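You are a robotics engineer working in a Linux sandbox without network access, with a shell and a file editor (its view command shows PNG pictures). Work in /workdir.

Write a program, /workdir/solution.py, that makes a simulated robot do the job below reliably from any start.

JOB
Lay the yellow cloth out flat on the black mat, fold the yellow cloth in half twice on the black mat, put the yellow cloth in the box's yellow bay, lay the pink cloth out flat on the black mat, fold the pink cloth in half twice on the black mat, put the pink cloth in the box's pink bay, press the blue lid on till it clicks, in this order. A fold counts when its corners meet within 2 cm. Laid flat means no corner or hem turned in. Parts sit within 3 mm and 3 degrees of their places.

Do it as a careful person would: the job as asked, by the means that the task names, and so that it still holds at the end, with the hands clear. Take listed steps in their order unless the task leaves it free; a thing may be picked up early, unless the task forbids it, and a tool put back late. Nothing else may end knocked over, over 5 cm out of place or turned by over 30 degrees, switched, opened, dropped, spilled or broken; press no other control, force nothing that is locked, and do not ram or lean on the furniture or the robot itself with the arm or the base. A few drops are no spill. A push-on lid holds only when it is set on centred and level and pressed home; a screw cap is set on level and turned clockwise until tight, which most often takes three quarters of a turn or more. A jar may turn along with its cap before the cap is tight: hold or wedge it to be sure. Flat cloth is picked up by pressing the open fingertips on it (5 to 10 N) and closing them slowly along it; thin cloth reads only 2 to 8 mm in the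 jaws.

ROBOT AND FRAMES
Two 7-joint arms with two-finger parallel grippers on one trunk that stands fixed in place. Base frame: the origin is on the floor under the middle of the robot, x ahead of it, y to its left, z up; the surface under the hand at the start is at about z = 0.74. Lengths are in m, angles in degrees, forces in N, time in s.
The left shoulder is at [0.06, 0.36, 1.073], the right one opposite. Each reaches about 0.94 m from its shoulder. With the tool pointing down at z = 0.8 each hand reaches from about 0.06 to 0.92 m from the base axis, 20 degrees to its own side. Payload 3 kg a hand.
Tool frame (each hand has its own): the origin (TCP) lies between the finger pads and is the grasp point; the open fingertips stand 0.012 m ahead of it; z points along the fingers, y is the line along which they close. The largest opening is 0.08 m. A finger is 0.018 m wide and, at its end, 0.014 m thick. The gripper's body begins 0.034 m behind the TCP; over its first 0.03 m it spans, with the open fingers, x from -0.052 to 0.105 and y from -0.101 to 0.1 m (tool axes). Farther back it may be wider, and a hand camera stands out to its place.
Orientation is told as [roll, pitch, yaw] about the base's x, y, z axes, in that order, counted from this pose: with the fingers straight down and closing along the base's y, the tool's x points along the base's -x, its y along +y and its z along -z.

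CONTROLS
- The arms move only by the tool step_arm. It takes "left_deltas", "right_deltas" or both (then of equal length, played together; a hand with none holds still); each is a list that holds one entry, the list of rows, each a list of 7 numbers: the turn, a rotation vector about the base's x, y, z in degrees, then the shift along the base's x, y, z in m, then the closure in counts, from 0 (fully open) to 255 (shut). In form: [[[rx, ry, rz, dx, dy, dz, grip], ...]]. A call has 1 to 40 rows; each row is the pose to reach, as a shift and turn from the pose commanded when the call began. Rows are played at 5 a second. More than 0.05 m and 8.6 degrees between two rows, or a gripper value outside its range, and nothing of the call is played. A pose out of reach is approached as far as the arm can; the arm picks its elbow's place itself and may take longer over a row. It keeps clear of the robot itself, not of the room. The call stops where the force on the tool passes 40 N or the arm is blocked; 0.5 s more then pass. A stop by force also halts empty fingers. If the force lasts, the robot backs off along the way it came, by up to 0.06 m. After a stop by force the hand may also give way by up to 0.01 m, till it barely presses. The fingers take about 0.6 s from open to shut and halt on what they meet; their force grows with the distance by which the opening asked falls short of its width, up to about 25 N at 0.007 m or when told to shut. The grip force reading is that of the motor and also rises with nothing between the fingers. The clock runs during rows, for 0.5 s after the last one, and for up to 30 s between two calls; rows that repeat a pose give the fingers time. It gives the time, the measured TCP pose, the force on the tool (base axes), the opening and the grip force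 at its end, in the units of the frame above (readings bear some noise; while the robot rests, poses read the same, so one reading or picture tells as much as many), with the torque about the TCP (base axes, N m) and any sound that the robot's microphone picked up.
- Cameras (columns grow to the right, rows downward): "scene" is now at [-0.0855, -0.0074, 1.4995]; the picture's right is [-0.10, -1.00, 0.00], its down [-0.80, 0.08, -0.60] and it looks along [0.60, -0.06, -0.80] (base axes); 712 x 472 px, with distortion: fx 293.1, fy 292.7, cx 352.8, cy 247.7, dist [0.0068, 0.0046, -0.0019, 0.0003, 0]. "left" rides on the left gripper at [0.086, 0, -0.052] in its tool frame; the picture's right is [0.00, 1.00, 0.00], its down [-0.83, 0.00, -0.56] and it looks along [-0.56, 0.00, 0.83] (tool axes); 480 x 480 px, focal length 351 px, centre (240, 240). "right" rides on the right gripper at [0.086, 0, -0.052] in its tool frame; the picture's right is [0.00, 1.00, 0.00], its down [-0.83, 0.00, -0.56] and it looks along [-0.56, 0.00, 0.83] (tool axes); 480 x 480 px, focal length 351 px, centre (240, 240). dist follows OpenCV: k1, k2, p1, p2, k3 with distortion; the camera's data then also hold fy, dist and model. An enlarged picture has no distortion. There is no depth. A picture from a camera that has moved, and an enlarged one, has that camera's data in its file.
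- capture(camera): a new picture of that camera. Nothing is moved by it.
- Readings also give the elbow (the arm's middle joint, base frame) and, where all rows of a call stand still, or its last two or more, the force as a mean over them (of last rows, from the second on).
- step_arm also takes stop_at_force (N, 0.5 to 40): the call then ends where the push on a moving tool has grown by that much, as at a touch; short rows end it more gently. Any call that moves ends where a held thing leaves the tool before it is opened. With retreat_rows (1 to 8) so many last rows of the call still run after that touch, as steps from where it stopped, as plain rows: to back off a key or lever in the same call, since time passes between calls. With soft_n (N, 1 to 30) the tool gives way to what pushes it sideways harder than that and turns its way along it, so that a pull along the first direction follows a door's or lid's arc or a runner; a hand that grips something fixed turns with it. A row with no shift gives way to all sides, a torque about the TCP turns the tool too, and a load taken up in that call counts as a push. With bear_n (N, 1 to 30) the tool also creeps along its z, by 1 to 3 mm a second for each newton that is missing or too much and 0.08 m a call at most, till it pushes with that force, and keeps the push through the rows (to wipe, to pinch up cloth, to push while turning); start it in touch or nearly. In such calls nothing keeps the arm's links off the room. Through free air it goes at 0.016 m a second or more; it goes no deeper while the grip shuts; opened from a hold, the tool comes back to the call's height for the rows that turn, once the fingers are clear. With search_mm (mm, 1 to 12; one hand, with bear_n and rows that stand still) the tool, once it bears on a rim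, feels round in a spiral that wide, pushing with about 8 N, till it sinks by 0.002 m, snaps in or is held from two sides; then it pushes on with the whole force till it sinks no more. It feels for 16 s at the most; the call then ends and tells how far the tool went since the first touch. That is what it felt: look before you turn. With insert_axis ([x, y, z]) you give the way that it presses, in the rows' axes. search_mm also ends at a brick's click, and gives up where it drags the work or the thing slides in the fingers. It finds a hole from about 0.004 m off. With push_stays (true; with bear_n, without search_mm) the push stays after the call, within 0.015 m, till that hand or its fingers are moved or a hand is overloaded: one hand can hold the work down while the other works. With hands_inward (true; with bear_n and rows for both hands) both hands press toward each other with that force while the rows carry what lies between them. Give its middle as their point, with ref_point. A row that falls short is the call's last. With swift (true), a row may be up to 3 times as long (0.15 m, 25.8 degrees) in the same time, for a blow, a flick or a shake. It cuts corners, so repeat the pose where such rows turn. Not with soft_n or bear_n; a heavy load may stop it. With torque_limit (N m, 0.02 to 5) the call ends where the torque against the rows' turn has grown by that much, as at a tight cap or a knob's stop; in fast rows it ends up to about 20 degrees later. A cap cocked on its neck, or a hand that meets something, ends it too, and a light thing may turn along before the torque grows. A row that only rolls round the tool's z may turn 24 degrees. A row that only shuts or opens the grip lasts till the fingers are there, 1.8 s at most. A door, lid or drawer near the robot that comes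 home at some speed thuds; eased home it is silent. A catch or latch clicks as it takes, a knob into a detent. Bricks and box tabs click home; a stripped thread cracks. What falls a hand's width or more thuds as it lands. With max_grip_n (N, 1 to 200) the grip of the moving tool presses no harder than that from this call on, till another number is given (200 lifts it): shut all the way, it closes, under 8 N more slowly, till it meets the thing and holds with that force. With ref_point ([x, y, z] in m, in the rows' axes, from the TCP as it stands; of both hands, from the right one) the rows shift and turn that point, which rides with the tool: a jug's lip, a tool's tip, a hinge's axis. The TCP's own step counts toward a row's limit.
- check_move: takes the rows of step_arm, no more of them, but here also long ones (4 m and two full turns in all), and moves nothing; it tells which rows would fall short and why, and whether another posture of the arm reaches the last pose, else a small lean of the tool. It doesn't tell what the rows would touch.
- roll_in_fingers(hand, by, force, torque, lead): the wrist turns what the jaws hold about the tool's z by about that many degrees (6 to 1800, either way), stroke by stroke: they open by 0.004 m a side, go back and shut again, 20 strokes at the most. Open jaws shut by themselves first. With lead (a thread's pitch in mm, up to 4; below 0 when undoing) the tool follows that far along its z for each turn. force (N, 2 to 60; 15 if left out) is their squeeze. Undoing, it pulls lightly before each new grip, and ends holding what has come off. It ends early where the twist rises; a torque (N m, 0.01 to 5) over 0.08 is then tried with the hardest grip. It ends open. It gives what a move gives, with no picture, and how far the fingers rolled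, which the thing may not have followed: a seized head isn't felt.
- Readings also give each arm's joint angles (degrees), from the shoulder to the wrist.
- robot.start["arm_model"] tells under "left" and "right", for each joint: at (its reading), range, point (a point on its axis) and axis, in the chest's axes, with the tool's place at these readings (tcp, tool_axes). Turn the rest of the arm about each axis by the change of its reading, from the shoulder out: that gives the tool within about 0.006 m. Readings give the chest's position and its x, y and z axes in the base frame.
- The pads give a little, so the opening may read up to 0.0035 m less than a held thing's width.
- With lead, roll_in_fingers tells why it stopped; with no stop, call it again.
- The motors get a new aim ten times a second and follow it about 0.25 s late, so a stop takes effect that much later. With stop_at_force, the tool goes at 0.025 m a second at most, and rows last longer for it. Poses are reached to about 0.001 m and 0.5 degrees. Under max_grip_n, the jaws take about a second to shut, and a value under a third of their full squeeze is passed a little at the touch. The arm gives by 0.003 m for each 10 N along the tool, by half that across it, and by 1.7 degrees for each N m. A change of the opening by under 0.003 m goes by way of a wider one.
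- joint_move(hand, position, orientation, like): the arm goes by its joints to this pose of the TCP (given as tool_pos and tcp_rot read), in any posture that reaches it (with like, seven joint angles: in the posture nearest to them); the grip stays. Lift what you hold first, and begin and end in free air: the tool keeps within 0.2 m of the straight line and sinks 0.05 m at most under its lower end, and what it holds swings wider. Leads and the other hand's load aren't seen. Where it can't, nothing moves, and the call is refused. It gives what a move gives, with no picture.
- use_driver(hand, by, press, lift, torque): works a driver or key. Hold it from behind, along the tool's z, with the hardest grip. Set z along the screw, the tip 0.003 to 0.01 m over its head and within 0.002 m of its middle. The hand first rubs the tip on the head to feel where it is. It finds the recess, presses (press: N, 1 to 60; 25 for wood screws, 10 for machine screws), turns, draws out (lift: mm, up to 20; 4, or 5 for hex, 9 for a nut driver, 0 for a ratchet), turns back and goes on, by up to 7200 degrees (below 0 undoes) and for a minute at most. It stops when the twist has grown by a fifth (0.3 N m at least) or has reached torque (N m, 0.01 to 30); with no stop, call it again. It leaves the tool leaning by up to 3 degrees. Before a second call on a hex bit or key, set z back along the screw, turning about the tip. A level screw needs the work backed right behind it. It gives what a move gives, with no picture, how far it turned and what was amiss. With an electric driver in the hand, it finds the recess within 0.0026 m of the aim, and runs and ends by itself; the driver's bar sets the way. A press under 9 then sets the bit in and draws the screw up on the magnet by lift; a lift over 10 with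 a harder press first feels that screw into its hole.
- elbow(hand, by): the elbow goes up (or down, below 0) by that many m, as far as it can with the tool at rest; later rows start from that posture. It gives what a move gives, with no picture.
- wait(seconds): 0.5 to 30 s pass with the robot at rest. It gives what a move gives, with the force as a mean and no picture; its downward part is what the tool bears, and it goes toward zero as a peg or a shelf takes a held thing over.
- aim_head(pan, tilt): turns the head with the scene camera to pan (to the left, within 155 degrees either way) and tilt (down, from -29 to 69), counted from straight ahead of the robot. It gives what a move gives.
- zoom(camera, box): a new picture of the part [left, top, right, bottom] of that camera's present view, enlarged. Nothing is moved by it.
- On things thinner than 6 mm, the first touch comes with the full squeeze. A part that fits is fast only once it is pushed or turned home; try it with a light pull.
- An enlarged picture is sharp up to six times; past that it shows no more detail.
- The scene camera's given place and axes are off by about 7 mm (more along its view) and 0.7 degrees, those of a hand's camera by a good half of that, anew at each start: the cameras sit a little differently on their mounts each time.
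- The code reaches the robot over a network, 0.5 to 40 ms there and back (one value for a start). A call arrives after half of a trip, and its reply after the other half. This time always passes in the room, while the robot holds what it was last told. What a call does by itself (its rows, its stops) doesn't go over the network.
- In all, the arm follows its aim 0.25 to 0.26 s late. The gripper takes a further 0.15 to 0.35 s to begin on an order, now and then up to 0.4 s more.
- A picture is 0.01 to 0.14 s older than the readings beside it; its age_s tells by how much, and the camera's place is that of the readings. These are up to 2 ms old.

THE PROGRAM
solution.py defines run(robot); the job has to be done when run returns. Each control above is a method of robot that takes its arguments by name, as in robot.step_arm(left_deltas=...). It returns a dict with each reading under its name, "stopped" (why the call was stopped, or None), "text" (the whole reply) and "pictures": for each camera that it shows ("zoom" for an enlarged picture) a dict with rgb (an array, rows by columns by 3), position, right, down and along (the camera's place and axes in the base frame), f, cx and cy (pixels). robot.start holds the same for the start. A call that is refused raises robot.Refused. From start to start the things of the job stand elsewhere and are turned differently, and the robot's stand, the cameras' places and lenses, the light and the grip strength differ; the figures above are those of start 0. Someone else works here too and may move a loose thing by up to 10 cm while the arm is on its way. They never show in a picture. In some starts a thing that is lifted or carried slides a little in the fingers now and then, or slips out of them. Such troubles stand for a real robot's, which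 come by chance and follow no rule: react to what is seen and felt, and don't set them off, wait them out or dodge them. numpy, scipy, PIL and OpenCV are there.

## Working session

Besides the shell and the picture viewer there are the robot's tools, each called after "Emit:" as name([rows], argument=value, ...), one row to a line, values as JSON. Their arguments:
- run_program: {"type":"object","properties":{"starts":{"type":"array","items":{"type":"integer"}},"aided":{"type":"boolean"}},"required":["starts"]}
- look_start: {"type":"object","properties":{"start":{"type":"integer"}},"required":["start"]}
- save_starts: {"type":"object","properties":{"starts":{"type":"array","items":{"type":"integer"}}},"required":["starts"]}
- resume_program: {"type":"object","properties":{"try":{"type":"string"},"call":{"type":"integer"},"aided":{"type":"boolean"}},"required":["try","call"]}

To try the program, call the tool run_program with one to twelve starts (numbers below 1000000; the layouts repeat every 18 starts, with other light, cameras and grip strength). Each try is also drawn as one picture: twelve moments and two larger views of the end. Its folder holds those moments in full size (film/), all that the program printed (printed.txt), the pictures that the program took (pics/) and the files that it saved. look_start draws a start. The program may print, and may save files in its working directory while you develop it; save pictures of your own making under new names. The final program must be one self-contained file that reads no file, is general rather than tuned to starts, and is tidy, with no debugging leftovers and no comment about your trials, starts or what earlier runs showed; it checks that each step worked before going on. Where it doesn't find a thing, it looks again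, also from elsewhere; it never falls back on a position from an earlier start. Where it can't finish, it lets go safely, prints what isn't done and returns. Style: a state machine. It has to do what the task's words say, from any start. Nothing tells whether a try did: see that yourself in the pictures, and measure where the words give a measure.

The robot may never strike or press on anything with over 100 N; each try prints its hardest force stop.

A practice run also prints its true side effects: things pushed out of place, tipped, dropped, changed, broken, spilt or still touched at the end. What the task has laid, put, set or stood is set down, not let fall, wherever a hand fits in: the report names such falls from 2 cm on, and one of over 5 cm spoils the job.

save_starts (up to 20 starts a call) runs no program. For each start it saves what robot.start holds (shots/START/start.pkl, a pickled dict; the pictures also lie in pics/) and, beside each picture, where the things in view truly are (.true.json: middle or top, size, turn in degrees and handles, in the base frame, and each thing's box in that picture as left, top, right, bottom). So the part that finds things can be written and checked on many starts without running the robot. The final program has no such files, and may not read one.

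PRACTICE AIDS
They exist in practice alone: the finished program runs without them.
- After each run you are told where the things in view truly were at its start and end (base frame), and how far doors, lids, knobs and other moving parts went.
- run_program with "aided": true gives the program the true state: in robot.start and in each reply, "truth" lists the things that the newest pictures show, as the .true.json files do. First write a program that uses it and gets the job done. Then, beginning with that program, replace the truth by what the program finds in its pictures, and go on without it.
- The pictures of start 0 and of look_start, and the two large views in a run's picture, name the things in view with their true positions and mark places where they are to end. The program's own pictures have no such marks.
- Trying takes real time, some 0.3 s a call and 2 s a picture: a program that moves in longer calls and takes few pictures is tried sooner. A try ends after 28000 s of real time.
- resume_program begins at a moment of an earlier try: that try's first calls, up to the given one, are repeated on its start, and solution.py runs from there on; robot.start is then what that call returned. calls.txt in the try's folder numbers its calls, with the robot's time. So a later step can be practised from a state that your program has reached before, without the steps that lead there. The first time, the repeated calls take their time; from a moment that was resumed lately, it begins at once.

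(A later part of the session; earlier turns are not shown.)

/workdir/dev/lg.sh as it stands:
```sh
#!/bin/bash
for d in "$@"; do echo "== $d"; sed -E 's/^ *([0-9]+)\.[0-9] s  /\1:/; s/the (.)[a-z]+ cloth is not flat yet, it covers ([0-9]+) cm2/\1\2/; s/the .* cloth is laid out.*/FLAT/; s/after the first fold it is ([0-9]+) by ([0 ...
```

```bash
cd /workdir/dev; ./lg.sh ../runs/145_start1{15,25} | cut -c1-1100; grep -c joint_move ../runs/145*/calls.txt; rm -f m.png m2.png; python3 key.py 1520-1610 4 480 ../runs/145_start115; mv m.png m2.png; python3 key.py key 8 250 ../runs/145_start1{25,12,15,16}
```

```text
== ../runs/145_start115
16:y153 40:y187 69:y224 104:y277 139:y557 154:y573 169:y582 207:y522 221:FLAT 246:F1 260x128 270:F2 160x129 270:y186 301:y269 330:y297 372:y327 378:! flatten: left hand out of reach, approached as far as the arm can: row 12 (row 12: the arm would meet the other arm; short by 0.013 m and 0.0 degrees) 389:y326 417:y464 446:y541 459:y643 471:y649 486:y647 499:y656 515:FLAT 545:F1 258x128 570:F2 128x130 572:on the mat 8 mm 586:on the mat 6 mm 613:in the bay 18 mm 623:in the bay 19 mm 626:y219 655:y232 687:y289 713:y453 741:y577 755:FLAT 787:F1 261x129 805:the hold on the strip's end was too thin for both layers 808:F1 264x126 826:F2 133x129 829:on the mat 10 mm 840:on the mat 10 mm 865:in the bay 14 mm 875:in the bay 8 mm 881:p140 917:p235 950:p341 995:p527 1008:p633 1022:FLAT 1050:F1 259x130 1073:F2 142x131 1073:p173 1099:p255 1144:p297 1185:p529 1204:p604 1219:p623 1232:p625 1247:p626 1262:p626 1287:p580 1309:p578 1348:p502 1363:p537 1377:p557 1396:p555 1422:p580 1437:FLAT 1464:F1 260x126 1481:the hold on the strip's end was too thin for both layers 1483:F1 258x124 1496:the hold on the
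== ../runs/145_start125
16:y126 56:y129 79:y365 123:y545 139:y635 153:y634 170:y634 184:y634 208:y490 222:y482 247:y574 264:FLAT 300:F1 265x127 317:the hold on the strip's end was too thin for both layers 320:F1 265x126 339:F2 130x129 341:on the mat 12 mm 355:on the mat 11 mm 382:in the bay 15 mm 395:in the bay 10 mm 400:p154 433:p277 461:p302 492:p432 519:p308 537:! flatten: the cloth slipped from a hand 556:p346 574:! flatten: the cloth slipped from a hand 593:p199 632:p450 656:p270 685:p343 720:p510 745:p570 758:p643 774:FLAT 799:F1 260x128 815:the hold on the strip's end was too thin for both layers 818:F1 259x126 831:the hold on the strip's end was too thin for both layers 833:F1 262x126 857:F2 132x128 859:on the mat 18 mm 873:on the mat 14 mm 897:in the bay 27 mm 908:in the bay 9 mm Done: both cloths are folded and boxed, the lid is on. 
../runs/145_start112/calls.txt:0
../runs/145_start115/calls.txt:5
../runs/145_start116/calls.txt:3
../runs/145_start125/calls.txt:7
```

View /workdir/dev/m.png

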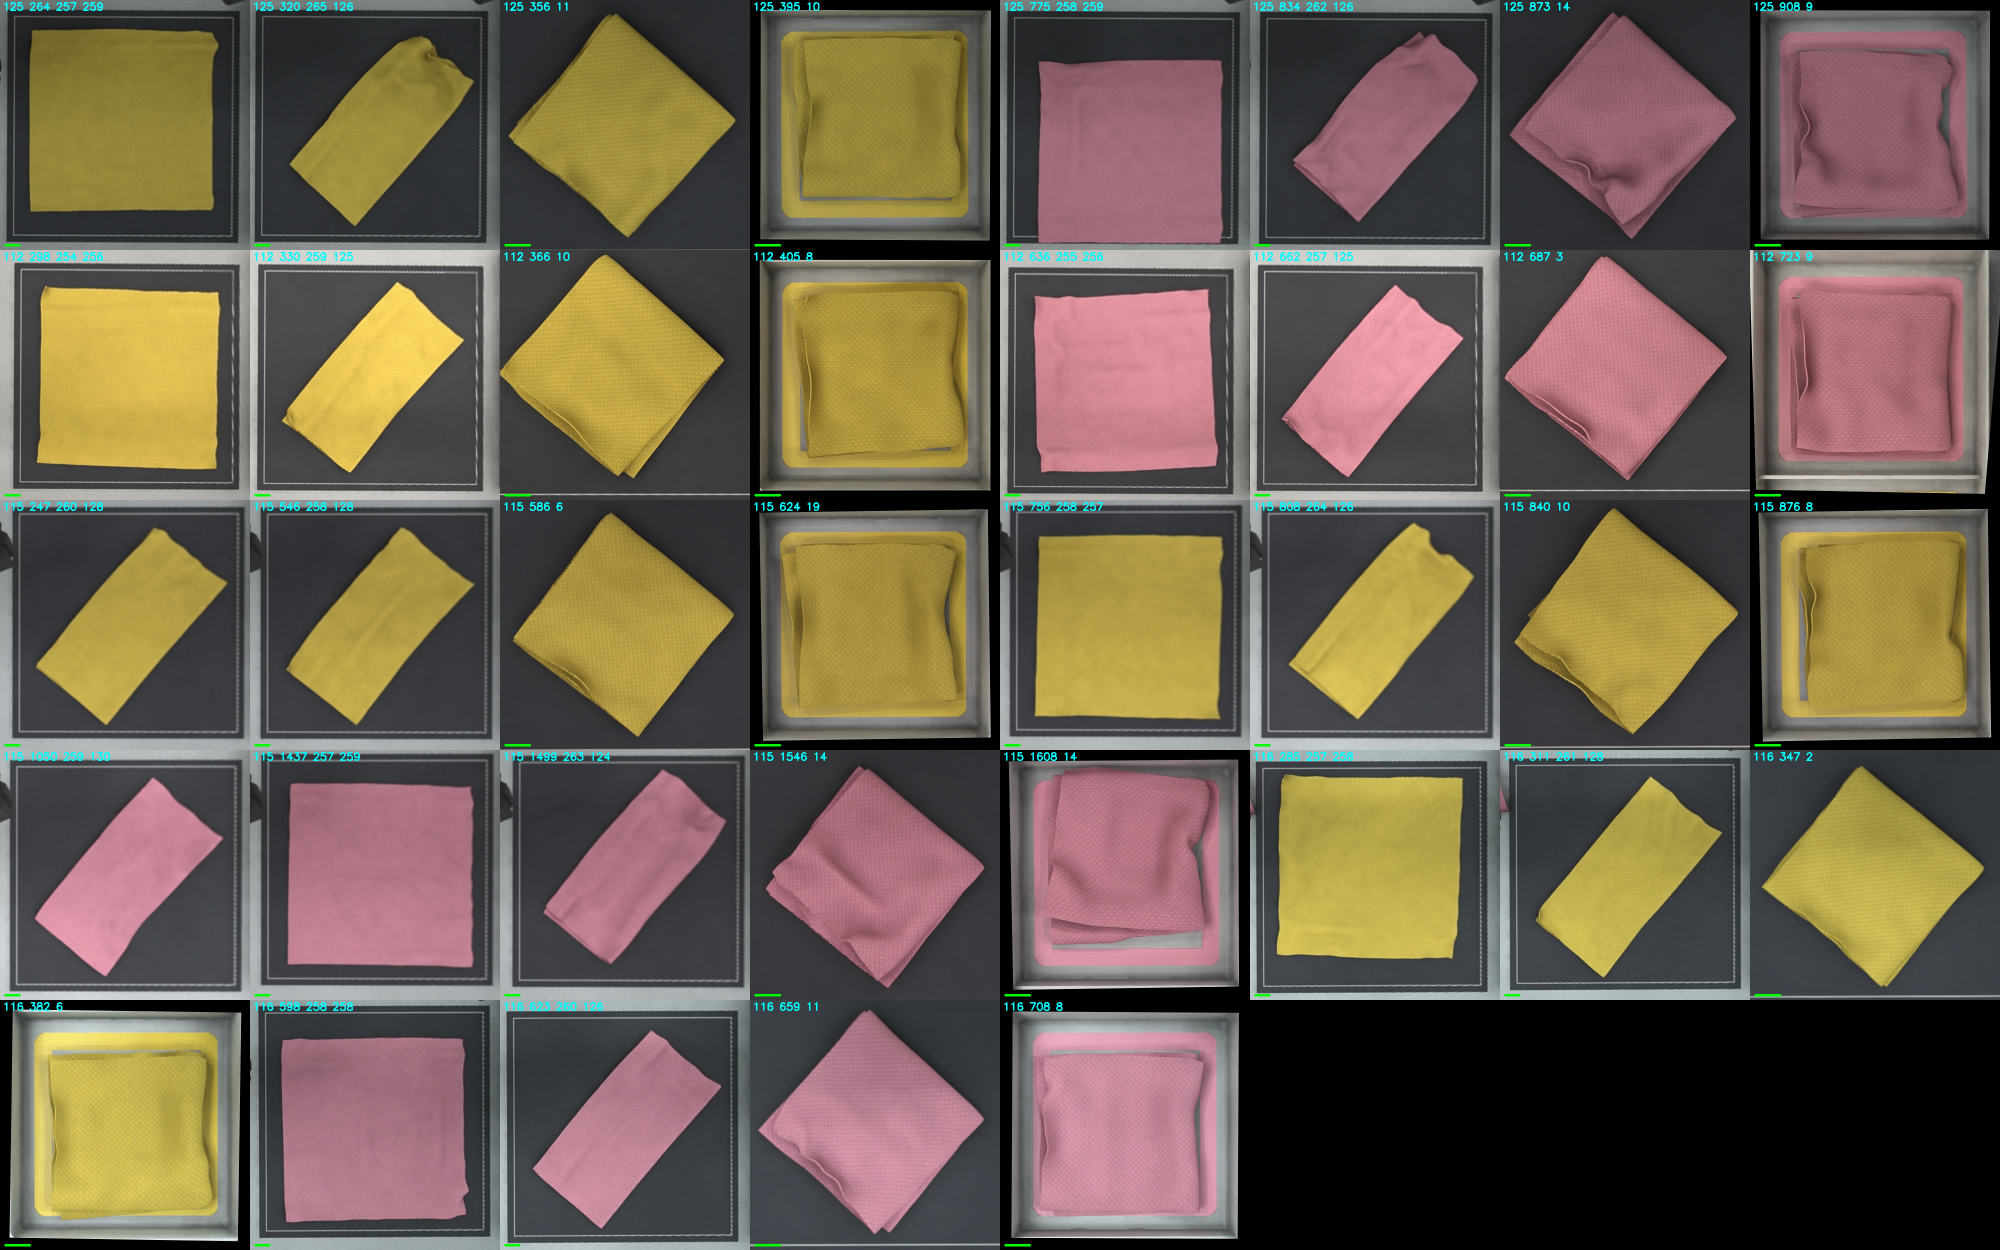

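View /workdir/dev/m2.png

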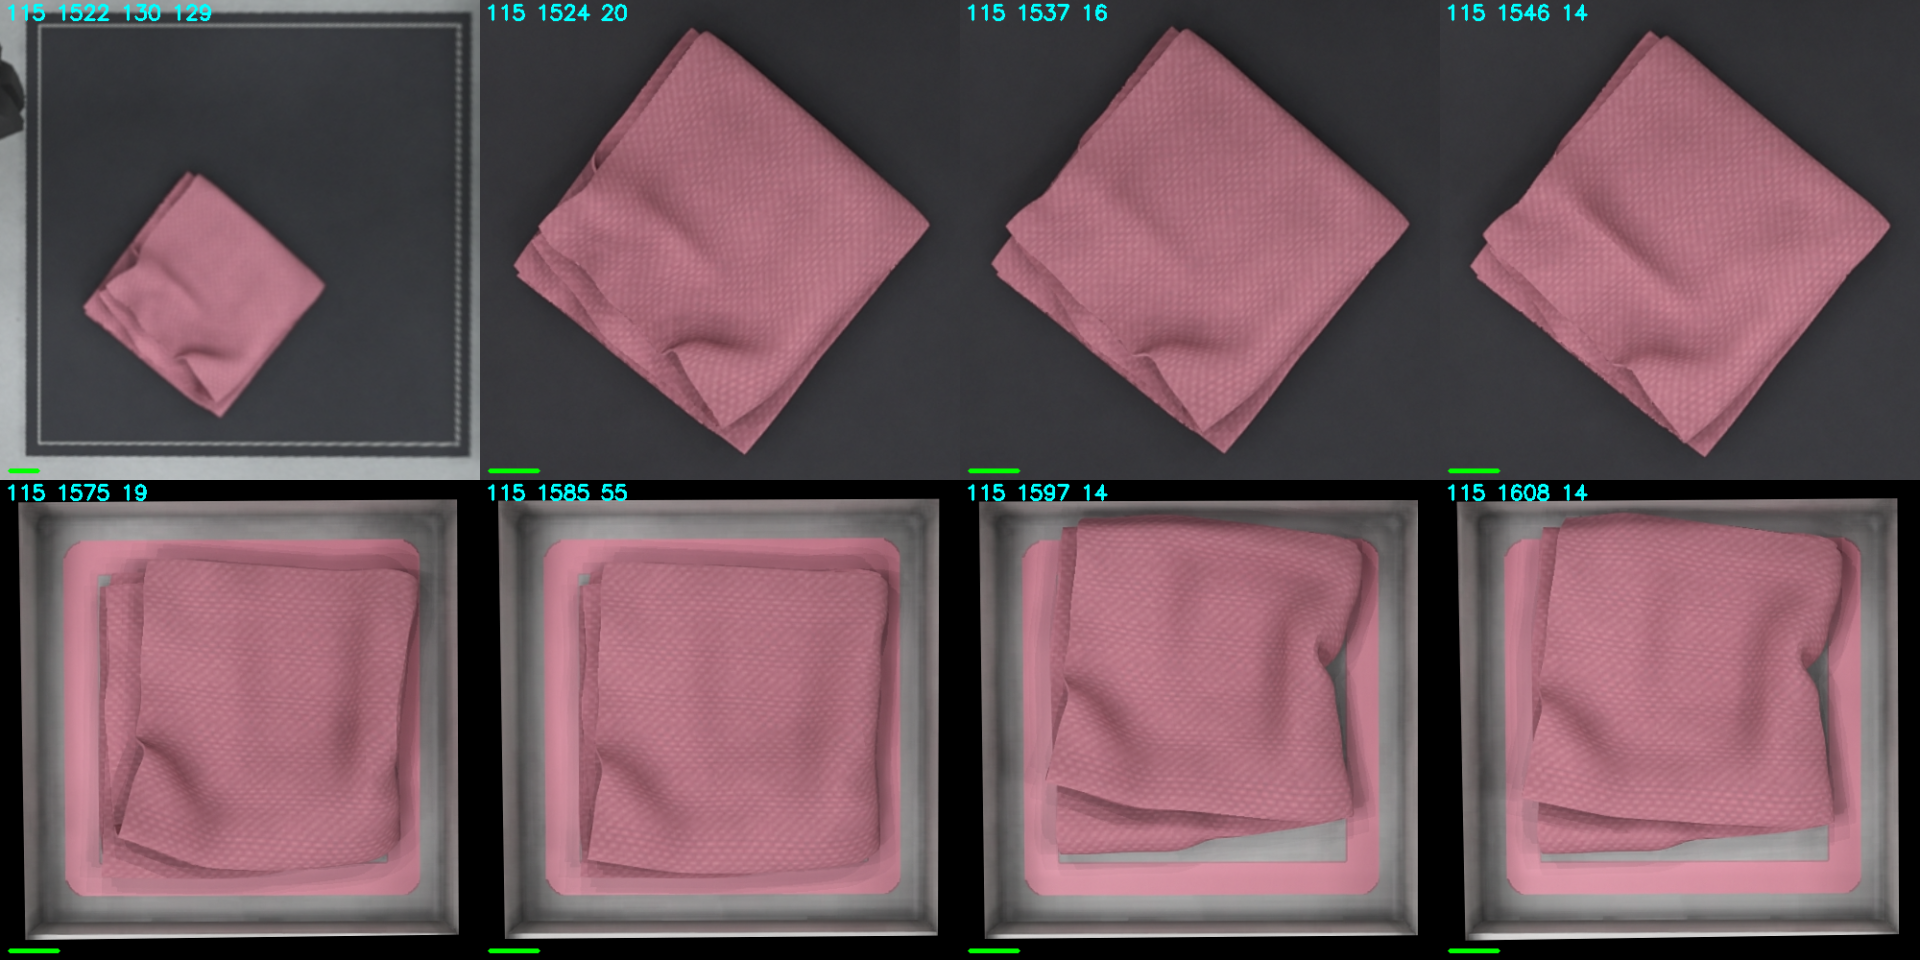

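```bash
cd /workdir; wc -l solution.py dev/p*.py; cmp solution.py dev/old/final_b.py && echo same; grep -n "hem_inset\|def shift_layers\|class Packet" solution.py
```

```text
  2195 solution.py
    67 dev/p0_dev.py
   491 dev/p1_core.py
   366 dev/p2_cloth.py
   136 dev/p3_box.py
   280 dev/p4_plan.py
   560 dev/p5_hands.py
   104 dev/p6_judge.py
   292 dev/p8_run.py
    29 dev/p9_draw.py
  4520 total
same
808:def hem_inset(view, z, corner, along, inward):
822:class Packet:
842:            top = min(frame.size[k] / 2 - hem_inset(view, z, start, -self.axes[1 - k], -self.axes[k]), chord.max())
1666:    def shift_layers(self, packet):
```

```bash
cd /workdir; sed -n 1,500p solution.py
```

```text
"""Flatten, fold and box two cloths with a two-armed robot, then press the lid on."""
import collections
import contextlib
import copy
import functools
import itertools
import math

import cv2
import numpy as np
from scipy import ndimage, optimize
from scipy.spatial.transform import Rotation

HANDS = ("left", "right")
SIDE = {"left": 1.0, "right": -1.0}
SHOULDER = {"left": np.array([0.06, 0.36, 1.073]), "right": np.array([0.06, -0.36, 1.073])}
TOOL_DOWN = np.diag([-1.0, 1.0, -1.0])
CAMERA_PLACE = np.array([0.086, 0.0, -0.052])
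CAMERA_LEAN = math.atan2(0.56, 0.83)
TIP = 0.012
FINGER = 0.014
OPEN = 0.08
TABLE_Z = 0.74
MAT_Z = 0.742
MAT_SIZE = 0.33
CLOTH_SIZE = 0.258
BOX_SIZE = (0.35, 0.176)
RIM_Z = 0.78
FLOOR_Z = 0.744


# ---------------------------------------------------------------- geometry

def unit(v):
    v = np.asarray(v, float)
    return v / max(np.linalg.norm(v), 1e-12)


def dist(a, b):
    return float(np.linalg.norm(np.asarray(a, float) - np.asarray(b, float)))


def perp(v):
    return np.array([-v[1], v[0]])


def cross(a, b):
    return a[..., 0] * b[..., 1] - a[..., 1] * b[..., 0]


def heading(v):
    return math.degrees(math.atan2(v[1], v[0]))


def direction(degrees):
    return np.array([math.cos(math.radians(degrees)), math.sin(math.radians(degrees))])


def wrap(angle, period=360.0, about=0.0):
    """The angle, shifted by whole periods to lie nearest to `about`."""
    return (angle - about + period / 2) % period - period / 2 + about


def pose(xy, z, yaw=0.0, pitch=0.0, roll=0.0):
    """A tool pose as x, y, z, roll, pitch, yaw."""
    return np.array([xy[0], xy[1], z, roll, pitch, yaw], float)


def tool_axes(p):
    return Rotation.from_euler("xyz", p[3:], degrees=True).as_matrix() @ TOOL_DOWN


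def aimed(eye, target, yaw=0.0):
    """The tool pose that puts the hand camera at `eye`, looking at `target`."""
    d = Rotation.from_euler("z", -yaw, degrees=True).apply(unit(np.subtract(target, eye)))
    roll = math.asin(np.clip(d[1] / math.cos(CAMERA_LEAN), -1, 1))
    pitch = math.atan2(math.tan(CAMERA_LEAN), math.cos(roll)) - math.atan2(d[0], -d[2])
    p = pose(eye, eye[2], yaw, math.degrees(pitch), math.degrees(roll))
    p[:3] -= tool_axes(p) @ CAMERA_PLACE
    return p


def stretch_of_arm(hand, p):
    """Distance from the shoulder to the wrist at a tool pose; the arm is straight at 0.719 m."""
    z = tool_axes(p)[:, 2]
    flange = p[:3] - 0.207 * z
    back = SHOULDER[hand] - flange
    return dist(flange + 0.088 * unit(back - z * (back @ z)), SHOULDER[hand])


# ---------------------------------------------------------------- arms

class Mishap(Exception):
    """A step did not go as planned."""


class Arms:
    """Both arms, driven through absolute tool poses."""

    def __init__(self, robot):
        self.robot = robot
        self.reply = robot.start
        self.aim = {h: np.zeros(6) for h in HANDS}
        self.gap = {}
        self.heard = ""
        for h in HANDS:
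            self.aim[h] = self.measured(h)
            self.gap[h] = OPEN if self.width(h) > 0.07 else 0.0

    def measured(self, hand):
        p = np.array([*self.reply[hand + "_tool_pos"], *self.reply[hand + "_tcp_rot"]], float)
        p[5] = wrap(p[5], about=self.aim[hand][5])
        return p

    def force(self, hand):
        return np.array(self.reply[hand + "_contact_force"], float)

    def width(self, hand):
        return self.reply[hand + "_grip_width"]

    def _deltas(self, hand, poses, gaps):
        start = self.aim[hand]
        undo = tool_axes(start).T
        rows = []
        for p, gap in zip(poses, gaps):
            turn = Rotation.from_matrix(tool_axes(p) @ undo).as_rotvec(degrees=True)
            closure = int(round(255 * (1 - np.clip(gap / OPEN, 0, 1))))
            rows.append([*map(float, turn), *map(float, p[:3] - start[:3]), closure])
        return [rows]

    def play(self, rows, gaps=None, **options):
        """Play equally long lists of poses; False if the robot stopped short."""
        count = len(next(iter(rows.values())))
        gaps = {h: (gaps or {}).get(h, [self.gap[h]] * count) for h in rows}
        first = 0
        while first < count:
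            last = first + 1
            while (last < min(count, first + 40)
                   and all(abs(rows[h][last][5] - self.aim[h][5]) < 160 for h in rows)):
                last += 1
            deltas = {h + "_deltas": self._deltas(h, rows[h][first:last], gaps[h][first:last]) for h in rows}
            self.reply = self.robot.step_arm(**deltas, **options)
            stopped = bool(self.reply["stopped"])
            self.heard += str(self.reply.get("heard") or "")
            for h in rows:
                self.aim[h] = np.array(rows[h][last - 1], float)
                self.gap[h] = gaps[h][last - 1]
                found = self.measured(h)
                astray = dist(found[:3], self.aim[h][:3]) > 0.012 or np.abs(found - self.aim[h])[3:].max() > 4
                if stopped or astray or "bear_n" in options or "out of reach" in self.reply["text"]:
                    stopped |= astray and "out of reach" in self.reply["text"]
                    self.aim[h] = found
            if stopped:
                return False
            first = last
        return True

    def rows_through(self, ways, step, turn):
        """Rows that lead the hands, in step with each other, through their way points."""
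        rows = {h: [] for h in ways}
        at = {h: self.aim[h] for h in ways}
        for goals in zip(*ways.values()):
            goals = dict(zip(ways, goals))
            count = max(max(dist(goals[h][:3], at[h][:3]) / step, dist(goals[h][3:], at[h][3:]) / turn)
                        for h in ways)
            count = max(1, math.ceil(count))
            for h in ways:
                rows[h] += [at[h] + (goals[h] - at[h]) * (i + 1) / count for i in range(count)]
            at = goals
        return rows

    def move(self, ways, step=0.045, turn=8.0, rest=0, **options):
        ways = {h: np.atleast_2d(w) for h, w in ways.items()}
        rows = self.rows_through(ways, step, turn)
        return self.play({h: r + [r[-1]] * rest for h, r in rows.items()}, **options)

    def go(self, ways, **options):
        """A move that has to reach its end."""
        if not self.move(ways, **options):
            raise Mishap(self.hindrance())

    def hindrance(self):
        """Why the last move fell short."""
        return self.reply["stopped"] or " ".join(line for line in self.reply["text"].split("\n") if "reach" in line)

    def travel(self, ways, rest=0):
        """A quick move through free air."""
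        self.go(ways, step=0.085, turn=16.0, rest=rest, swift=True)

    def cramped(self, hand):
        """Whether the elbow has wandered far to one side, or the upper arm or the forearm is wound up."""
        joints = self.reply[hand + "_joint angles"]
        elbow = SIDE[hand] * self.reply[hand + "_elbow"][1]
        return not 0.2 < elbow < 0.54 or abs(joints[2]) > 55 or abs(joints[4]) > 90

    def resume_posture(self, hand, p):
        """Go by the joints to a pose, in about the posture that the arm had at first."""
        self.reply = self.robot.joint_move(hand=hand, position=p[:3].tolist(), orientation=p[3:].tolist(),
                                           like=list(self.robot.start[hand + "_joint angles"]))
        self.aim[hand] = p
        self.aim[hand] = self.measured(hand)

    def shifted(self, hand, dx=0.0, dy=0.0, dz=0.0):
        return self.aim[hand] + [dx, dy, dz, 0, 0, 0]

    def set_gap(self, gaps, **options):
        return self.play({h: [self.aim[h]] for h in gaps}, {h: [g] for h, g in gaps.items()}, **options)


# ---------------------------------------------------------------- cameras

class View:
    """A picture together with its camera, corrected by the mount's calibrated error."""

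    def __init__(self, camera, picture, error):
        self.camera = camera
        self.rgb = np.ascontiguousarray(picture["rgb"], np.uint8)
        self.focal = np.array([picture["f"], picture.get("fy", picture["f"])], float)
        self.centre = np.array([picture["cx"], picture["cy"]], float) - 0.5
        self.lens = np.array(picture.get("dist", np.zeros(5)), float)
        self.given_eye = np.array(picture["position"], float)
        self.given_axes = np.column_stack([picture["right"], picture["down"], picture["along"]])
        self.correct(error)

    def correct(self, error):
        self.eye = self.given_eye + self.given_axes @ error[:3]
        self.axes = self.given_axes @ Rotation.from_rotvec(error[3:]).as_matrix()

    def pixels(self, points):
        local = (np.asarray(points, float) - self.eye) @ self.axes
        depth = np.maximum(local[..., 2], 1e-6)
        x, y = local[..., 0] / depth, local[..., 1] / depth
        if self.lens.any():
            k1, k2, p1, p2, k3 = self.lens
            r2 = np.minimum(x * x + y * y, 4.0)
            k = 1 + r2 * (k1 + r2 * (k2 + r2 * k3))
            x, y = (x * k + 2 * p1 * x * y + p2 * (r2 + 2 * x * x),
                    y * k + p1 * (r2 + 2 * y * y) + 2 * p2 * x * y)
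        return np.stack([x, y], -1) * self.focal + self.centre

    def on_plane(self, pixels, z):
        """Where the rays through these pixels meet the level plane at height z."""
        flat = (np.asarray(pixels, float).reshape(-1, 2) - self.centre) / self.focal
        if self.lens.any():
            flat = cv2.undistortPoints(flat[:, None], np.eye(3), self.lens)[:, 0]
        rays = np.column_stack([flat, np.ones(len(flat))]) @ self.axes.T
        return self.eye[:2] + rays[:, :2] * ((z - self.eye[2]) / rays[:, 2:])

    def sample(self, xy, z):
        """The colours seen at an array of points on the level plane at height z."""
        points = np.concatenate([xy, np.broadcast_to(z, xy.shape[:-1])[..., None]], -1)
        where = self.pixels(points).astype(np.float32)
        return cv2.remap(self.rgb, where[..., 0], where[..., 1], cv2.INTER_LINEAR)

    def from_above(self, grid, z, image=None):
        """The picture (or an image of its size) redrawn on a map of the level plane at height z."""
        image = self.rgb if image is None else image
        if self.lens.any():
            where = self.pixels(with_height(grid.points, z)).astype(np.float32)
            return cv2.remap(image, where[..., 0], where[..., 1], cv2.INTER_LINEAR)
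        to_world = np.column_stack([[0, -grid.cell, 0], [-grid.cell, 0, 0], [*grid.origin, z] - self.eye])
        lens = np.array([[self.focal[0], 0, self.centre[0]], [0, self.focal[1], self.centre[1]], [0, 0, 1]])
        return cv2.warpPerspective(image, lens @ self.axes.T @ to_world, (grid.size, grid.size),
                                   flags=cv2.INTER_LINEAR | cv2.WARP_INVERSE_MAP)

    def raised(self, xy, z_from, z_to):
        """Points seen on one level plane, moved along their rays to another."""
        return self.eye[:2] + (xy - self.eye[:2]) * (self.eye[2] - z_to) / (self.eye[2] - z_from)


class Grid:
    """A square map of the table: rows run toward the robot, columns to its right."""

    def __init__(self, centre, half, cell):
        self.cell = cell
        self.size = int(round(2 * half / cell))
        self.origin = np.asarray(centre[:2], float) + (self.size - 1) * cell / 2

    def points(self):
        return self.xy(np.stack(np.meshgrid(np.arange(self.size), np.arange(self.size)), -1))

    def cells(self, mask):
        return self.xy(np.argwhere(mask)[:, ::-1])

    def xy(self, pixels):
        return self.origin - np.asarray(pixels, float)[..., ::-1] * self.cell

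    def pixels(self, xy):
        return ((self.origin - np.asarray(xy, float)) / self.cell)[..., ::-1]

    def read(self, image, xy):
        at = np.clip(np.round(self.pixels(xy)).astype(int), 0, self.size - 1)
        return image[at[..., 1], at[..., 0]]


class Eyes:
    """The three cameras and what is known of their mounting errors."""

    def __init__(self, robot):
        self.robot = robot
        self.error = {camera: np.zeros(6) for camera in ("scene", *HANDS)}

    def capture(self, camera):
        picture = self.robot.capture(camera=camera)["pictures"][camera]
        return View(camera, picture, self.error[camera])

    def zoom(self, camera, box):
        picture = self.robot.zoom(camera=camera, box=[float(b) for b in box])["pictures"]["zoom"]
        return View(camera, picture, self.error[camera])

    def zoom_on(self, whole, points):
        """An enlarged picture of the part of the view `whole` that holds these points."""
        height, width = whole.rgb.shape[:2]
        pixels = whole.pixels(points)
        low, high = pixels.min(0), pixels.max(0)
        scale = float(np.clip(max((high - low) / [width, height]), 1 / 6, 1.0))
        size = np.array([width, height]) * scale
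        corner = np.clip((low + high - size) / 2, 0, [width, height] - size)
        return self.zoom(whole.camera, [*corner, *(corner + size)])

    def sharpen(self, whole, mask, factor=3):
        """A hand camera's view at a finer scale, pieced together from enlargements of the masked part."""
        fine = copy.copy(whole)
        fine.rgb = cv2.resize(whole.rgb, None, fx=factor, fy=factor, interpolation=cv2.INTER_CUBIC)
        fine.focal, fine.centre = whole.focal * factor, (whole.centre + 0.5) * factor - 0.5
        size = len(mask) // factor
        wanted = cv2.dilate(mask.astype(np.uint8), disc(4)) > 0
        starts = []
        for used in (np.flatnonzero(wanted.any(0)), np.flatnonzero(wanted.any(1))):
            low, span = used[0], used[-1] + 1 - used[0]
            count = math.ceil(span / size)
            row = low + (span - count * size) // 2 + size * np.arange(count)
            starts.append(np.clip(row, 0, len(mask) - size))
        for left, top in itertools.product(*starts):
            if mask[top:top + size, left:left + size].any():
                tile = self.zoom(whole.camera, [left, top, left + size, top + size])
                target = fine.rgb[top * factor:(top + size) * factor, left * factor:(left + size) * factor]
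                piece = cv2.resize(tile.rgb, target.shape[1::-1]).astype(np.float32)
                target[:] = np.clip(piece * (target.mean((0, 1)) / piece.mean((0, 1))), 0, 255)
        return fine


class Rectangle:
    """A level rectangle: its middle, the heading of its first axis and its two side lengths."""

    def __init__(self, centre, yaw, size):
        self.centre = np.array(centre, float)
        self.yaw = float(yaw)
        self.size = np.array(size, float)

    @property
    def axes(self):
        return np.array([direction(self.yaw), direction(self.yaw + 90)])

    def at(self, local):
        return self.centre + np.asarray(local, float) @ self.axes

    def local(self, xy):
        return (np.asarray(xy, float) - self.centre) @ self.axes.T

    def corners(self, grow=0.0):
        return self.at(np.array([[1, 1], [-1, 1], [-1, -1], [1, -1]]) * (self.size / 2 + grow))

    def outside(self, xy):
        """How far points lie outside (below 0: inside) the rectangle."""
        return (np.abs(self.local(xy)) - self.size / 2).max(-1)

    @staticmethod
    def around(points, yaw_near=0.0):
        """The smallest rectangle round the points, its first axis within 45 degrees of yaw_near."""
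        angle = cv2.minAreaRect((np.asarray(points) * 1000).astype(np.float32))[2]
        box = Rectangle((0, 0), wrap(angle, 90, yaw_near), (0, 0))
        local = box.local(points)
        low, high = local.min(0), local.max(0)
        return Rectangle(box.at((low + high) / 2), box.yaw, high - low)


def with_height(xy, z):
    xy = np.asarray(xy, float)
    return np.concatenate([xy, np.full(xy.shape[:-1] + (1,), z)], -1)


def disc(radius):
    return cv2.getStructuringElement(cv2.MORPH_ELLIPSE, (2 * radius + 1, 2 * radius + 1))


def opened(mask, radius):
    return cv2.morphologyEx(mask.astype(np.uint8), cv2.MORPH_OPEN, disc(radius)) > 0


def closed(mask, radius):
    return cv2.morphologyEx(mask.astype(np.uint8), cv2.MORPH_CLOSE, disc(radius)) > 0


def blobs(mask, least=1):
    """The connected parts of a mask with at least so many pixels, the largest first."""
    count, labels, stats, _ = cv2.connectedComponentsWithStats(mask.astype(np.uint8))
    order = sorted(range(1, count), key=lambda i: -stats[i, cv2.CC_STAT_AREA])
    return [labels == i for i in order if stats[i, cv2.CC_STAT_AREA] >= least]


def colour_mask(rgb, colour, fullness=1.0):
    hsv = cv2.cvtColor(cv2.GaussianBlur(rgb, (3, 3), 0), cv2.COLOR_RGB2HSV).astype(int)
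    hue, saturation, value = hsv[..., 0] * 2, hsv[..., 1], hsv[..., 2]
    if colour == "yellow":
        return (hue > 32) & (hue < 72) & (saturation > 115 * fullness) & (value > 35)
    return ((hue > 310) | (hue < 12)) & (saturation > 62 * fullness) & (value > 45)


# ---------------------------------------------------------------- the mat and the calibration

def spot_mat(view):
    """The dark square on the table, or None."""
    grid = Grid((0.6, 0.0), 0.55, 0.003)
    rgb = view.from_above(grid, MAT_Z)
    value = rgb.max(2).astype(float)
    side = int(MAT_SIZE / grid.cell)
    inner = ndimage.uniform_filter(value, int(side * 0.85))
    rough = np.sqrt(np.maximum(ndimage.uniform_filter(value ** 2, int(side * 0.85)) - inner ** 2, 0))
    ring = (ndimage.uniform_filter(value, side + 16) * (side + 16) ** 2
            - ndimage.uniform_filter(value, side) * side ** 2) / ((side + 16) ** 2 - side ** 2)
    score = (ring - inner - rough) / (ring + 20)
    row, column = np.unravel_index(np.argmax(score), score.shape)
    dark = opened(closed(value < (inner[row, column] + ring[row, column]) / 2, 1), 4)
    for blob in blobs(dark, side * side // 2):
        if blob[row, column]:
            mat = Rectangle.around(grid.points[blob])
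            if np.abs(mat.size - MAT_SIZE).max() < 0.03:
                return Rectangle(mat.centre, mat.yaw, (MAT_SIZE, MAT_SIZE))
    return None


def border_line_pixels(view, line, reach):
    """Pixels on the light line printed along the mat's edge, with the side that each belongs to."""
    found, sides = [], []
    offsets = np.arange(-reach, reach, 0.00025)
    along = np.linspace(-0.9, 0.9, 25) * line.size[0] / 2
    dark = np.percentile(view.sample(Grid(line.centre, 0.14, 0.01).points, MAT_Z).min(2), 25)
    for side in range(4):
        out = direction(line.yaw + 90 * side)
        points = (line.centre + out * (line.size[0] / 2 + offsets)[None, :, None]
                  + perp(out) * along[:, None, None])
        profiles = np.mean([view.sample(points + perp(out) * s, MAT_Z).astype(float).min(2)
                            for s in (-0.002, 0.0, 0.002)], 0)
        profiles = ndimage.gaussian_filter1d(profiles, 2.0, axis=1)
        flanks = np.maximum(profiles[:, :-32], profiles[:, 32:])
        ridge = (profiles[:, 16:-16] - flanks) * (flanks < 1.3 * dark + 10)
        for profile, strength, row in zip(profiles, ridge, points):
            k = int(np.argmax(strength)) + 16
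            ground = max(profile[k - 16], profile[k + 16])
            if strength.max() > 0.25 * ground + 6:
                weight = np.maximum(profile[k - 12:k + 13] - (profile[k] + ground) / 2, 0)
                found.append(weight @ row[k - 12:k + 13] / weight.sum())
                sides.append(side)
    return view.pixels(with_height(np.reshape(found, (-1, 2)), MAT_Z)), np.array(sides, int)


def calibrate(eyes, views, mat):
    """Fit the cameras' mounting errors and the mat's place to its printed line in several views."""
    cameras = list(eyes.error)
    spread = np.concatenate([[0.007] * 3 + [0.012] * 3 if c == "scene" else [0.004] * 3 + [0.007] * 3
                             for c in cameras])

    def unpack(x):
        for view in views:
            k = 4 + 6 * cameras.index(view.camera)
            view.correct(x[k:k + 6])
        return Rectangle(x[:2], math.degrees(x[2]), (x[3], x[3]))

    def misfit(x, seen):
        line = unpack(x)
        outward = np.array([direction(line.yaw + 90 * side) for side in range(4)])
        parts = [(((view.on_plane(pixels, MAT_Z) - line.centre) * outward[sides]).sum(1) - x[3] / 2) / 0.001
                 for view, (pixels, sides) in zip(views, seen) if len(sides)]
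        return np.concatenate(parts + [x[4:] / spread])

    x = np.concatenate([mat.centre, [math.radians(mat.yaw), MAT_SIZE - 0.02], *eyes.error.values()])
    for reach in (0.055, 0.010):
        line = unpack(x)
        seen = [border_line_pixels(view, line, reach) for view in views]
        if sum(len(sides) for _, sides in seen) < 40 * len(views):
            return None
        x = optimize.least_squares(misfit, x, args=(seen,), loss="soft_l1", x_scale=0.001).x
    line = unpack(x)
    for i, camera in enumerate(cameras):
        eyes.error[camera] = x[4 + 6 * i:10 + 6 * i]
    return Rectangle(line.centre, line.yaw, (MAT_SIZE, MAT_SIZE))


# ---------------------------------------------------------------- seeing a cloth

WEAVE_PERIOD = 0.0033
PINCH_GAP = 0.038
STRADDLE_GAP = 0.056
PACKET_SIZE = (0.127, 0.129)


def cloth_mask(view, colour, cell):
    """The cloth in a picture whose pixels are `cell` wide; thin marks of its colour are left out."""
```

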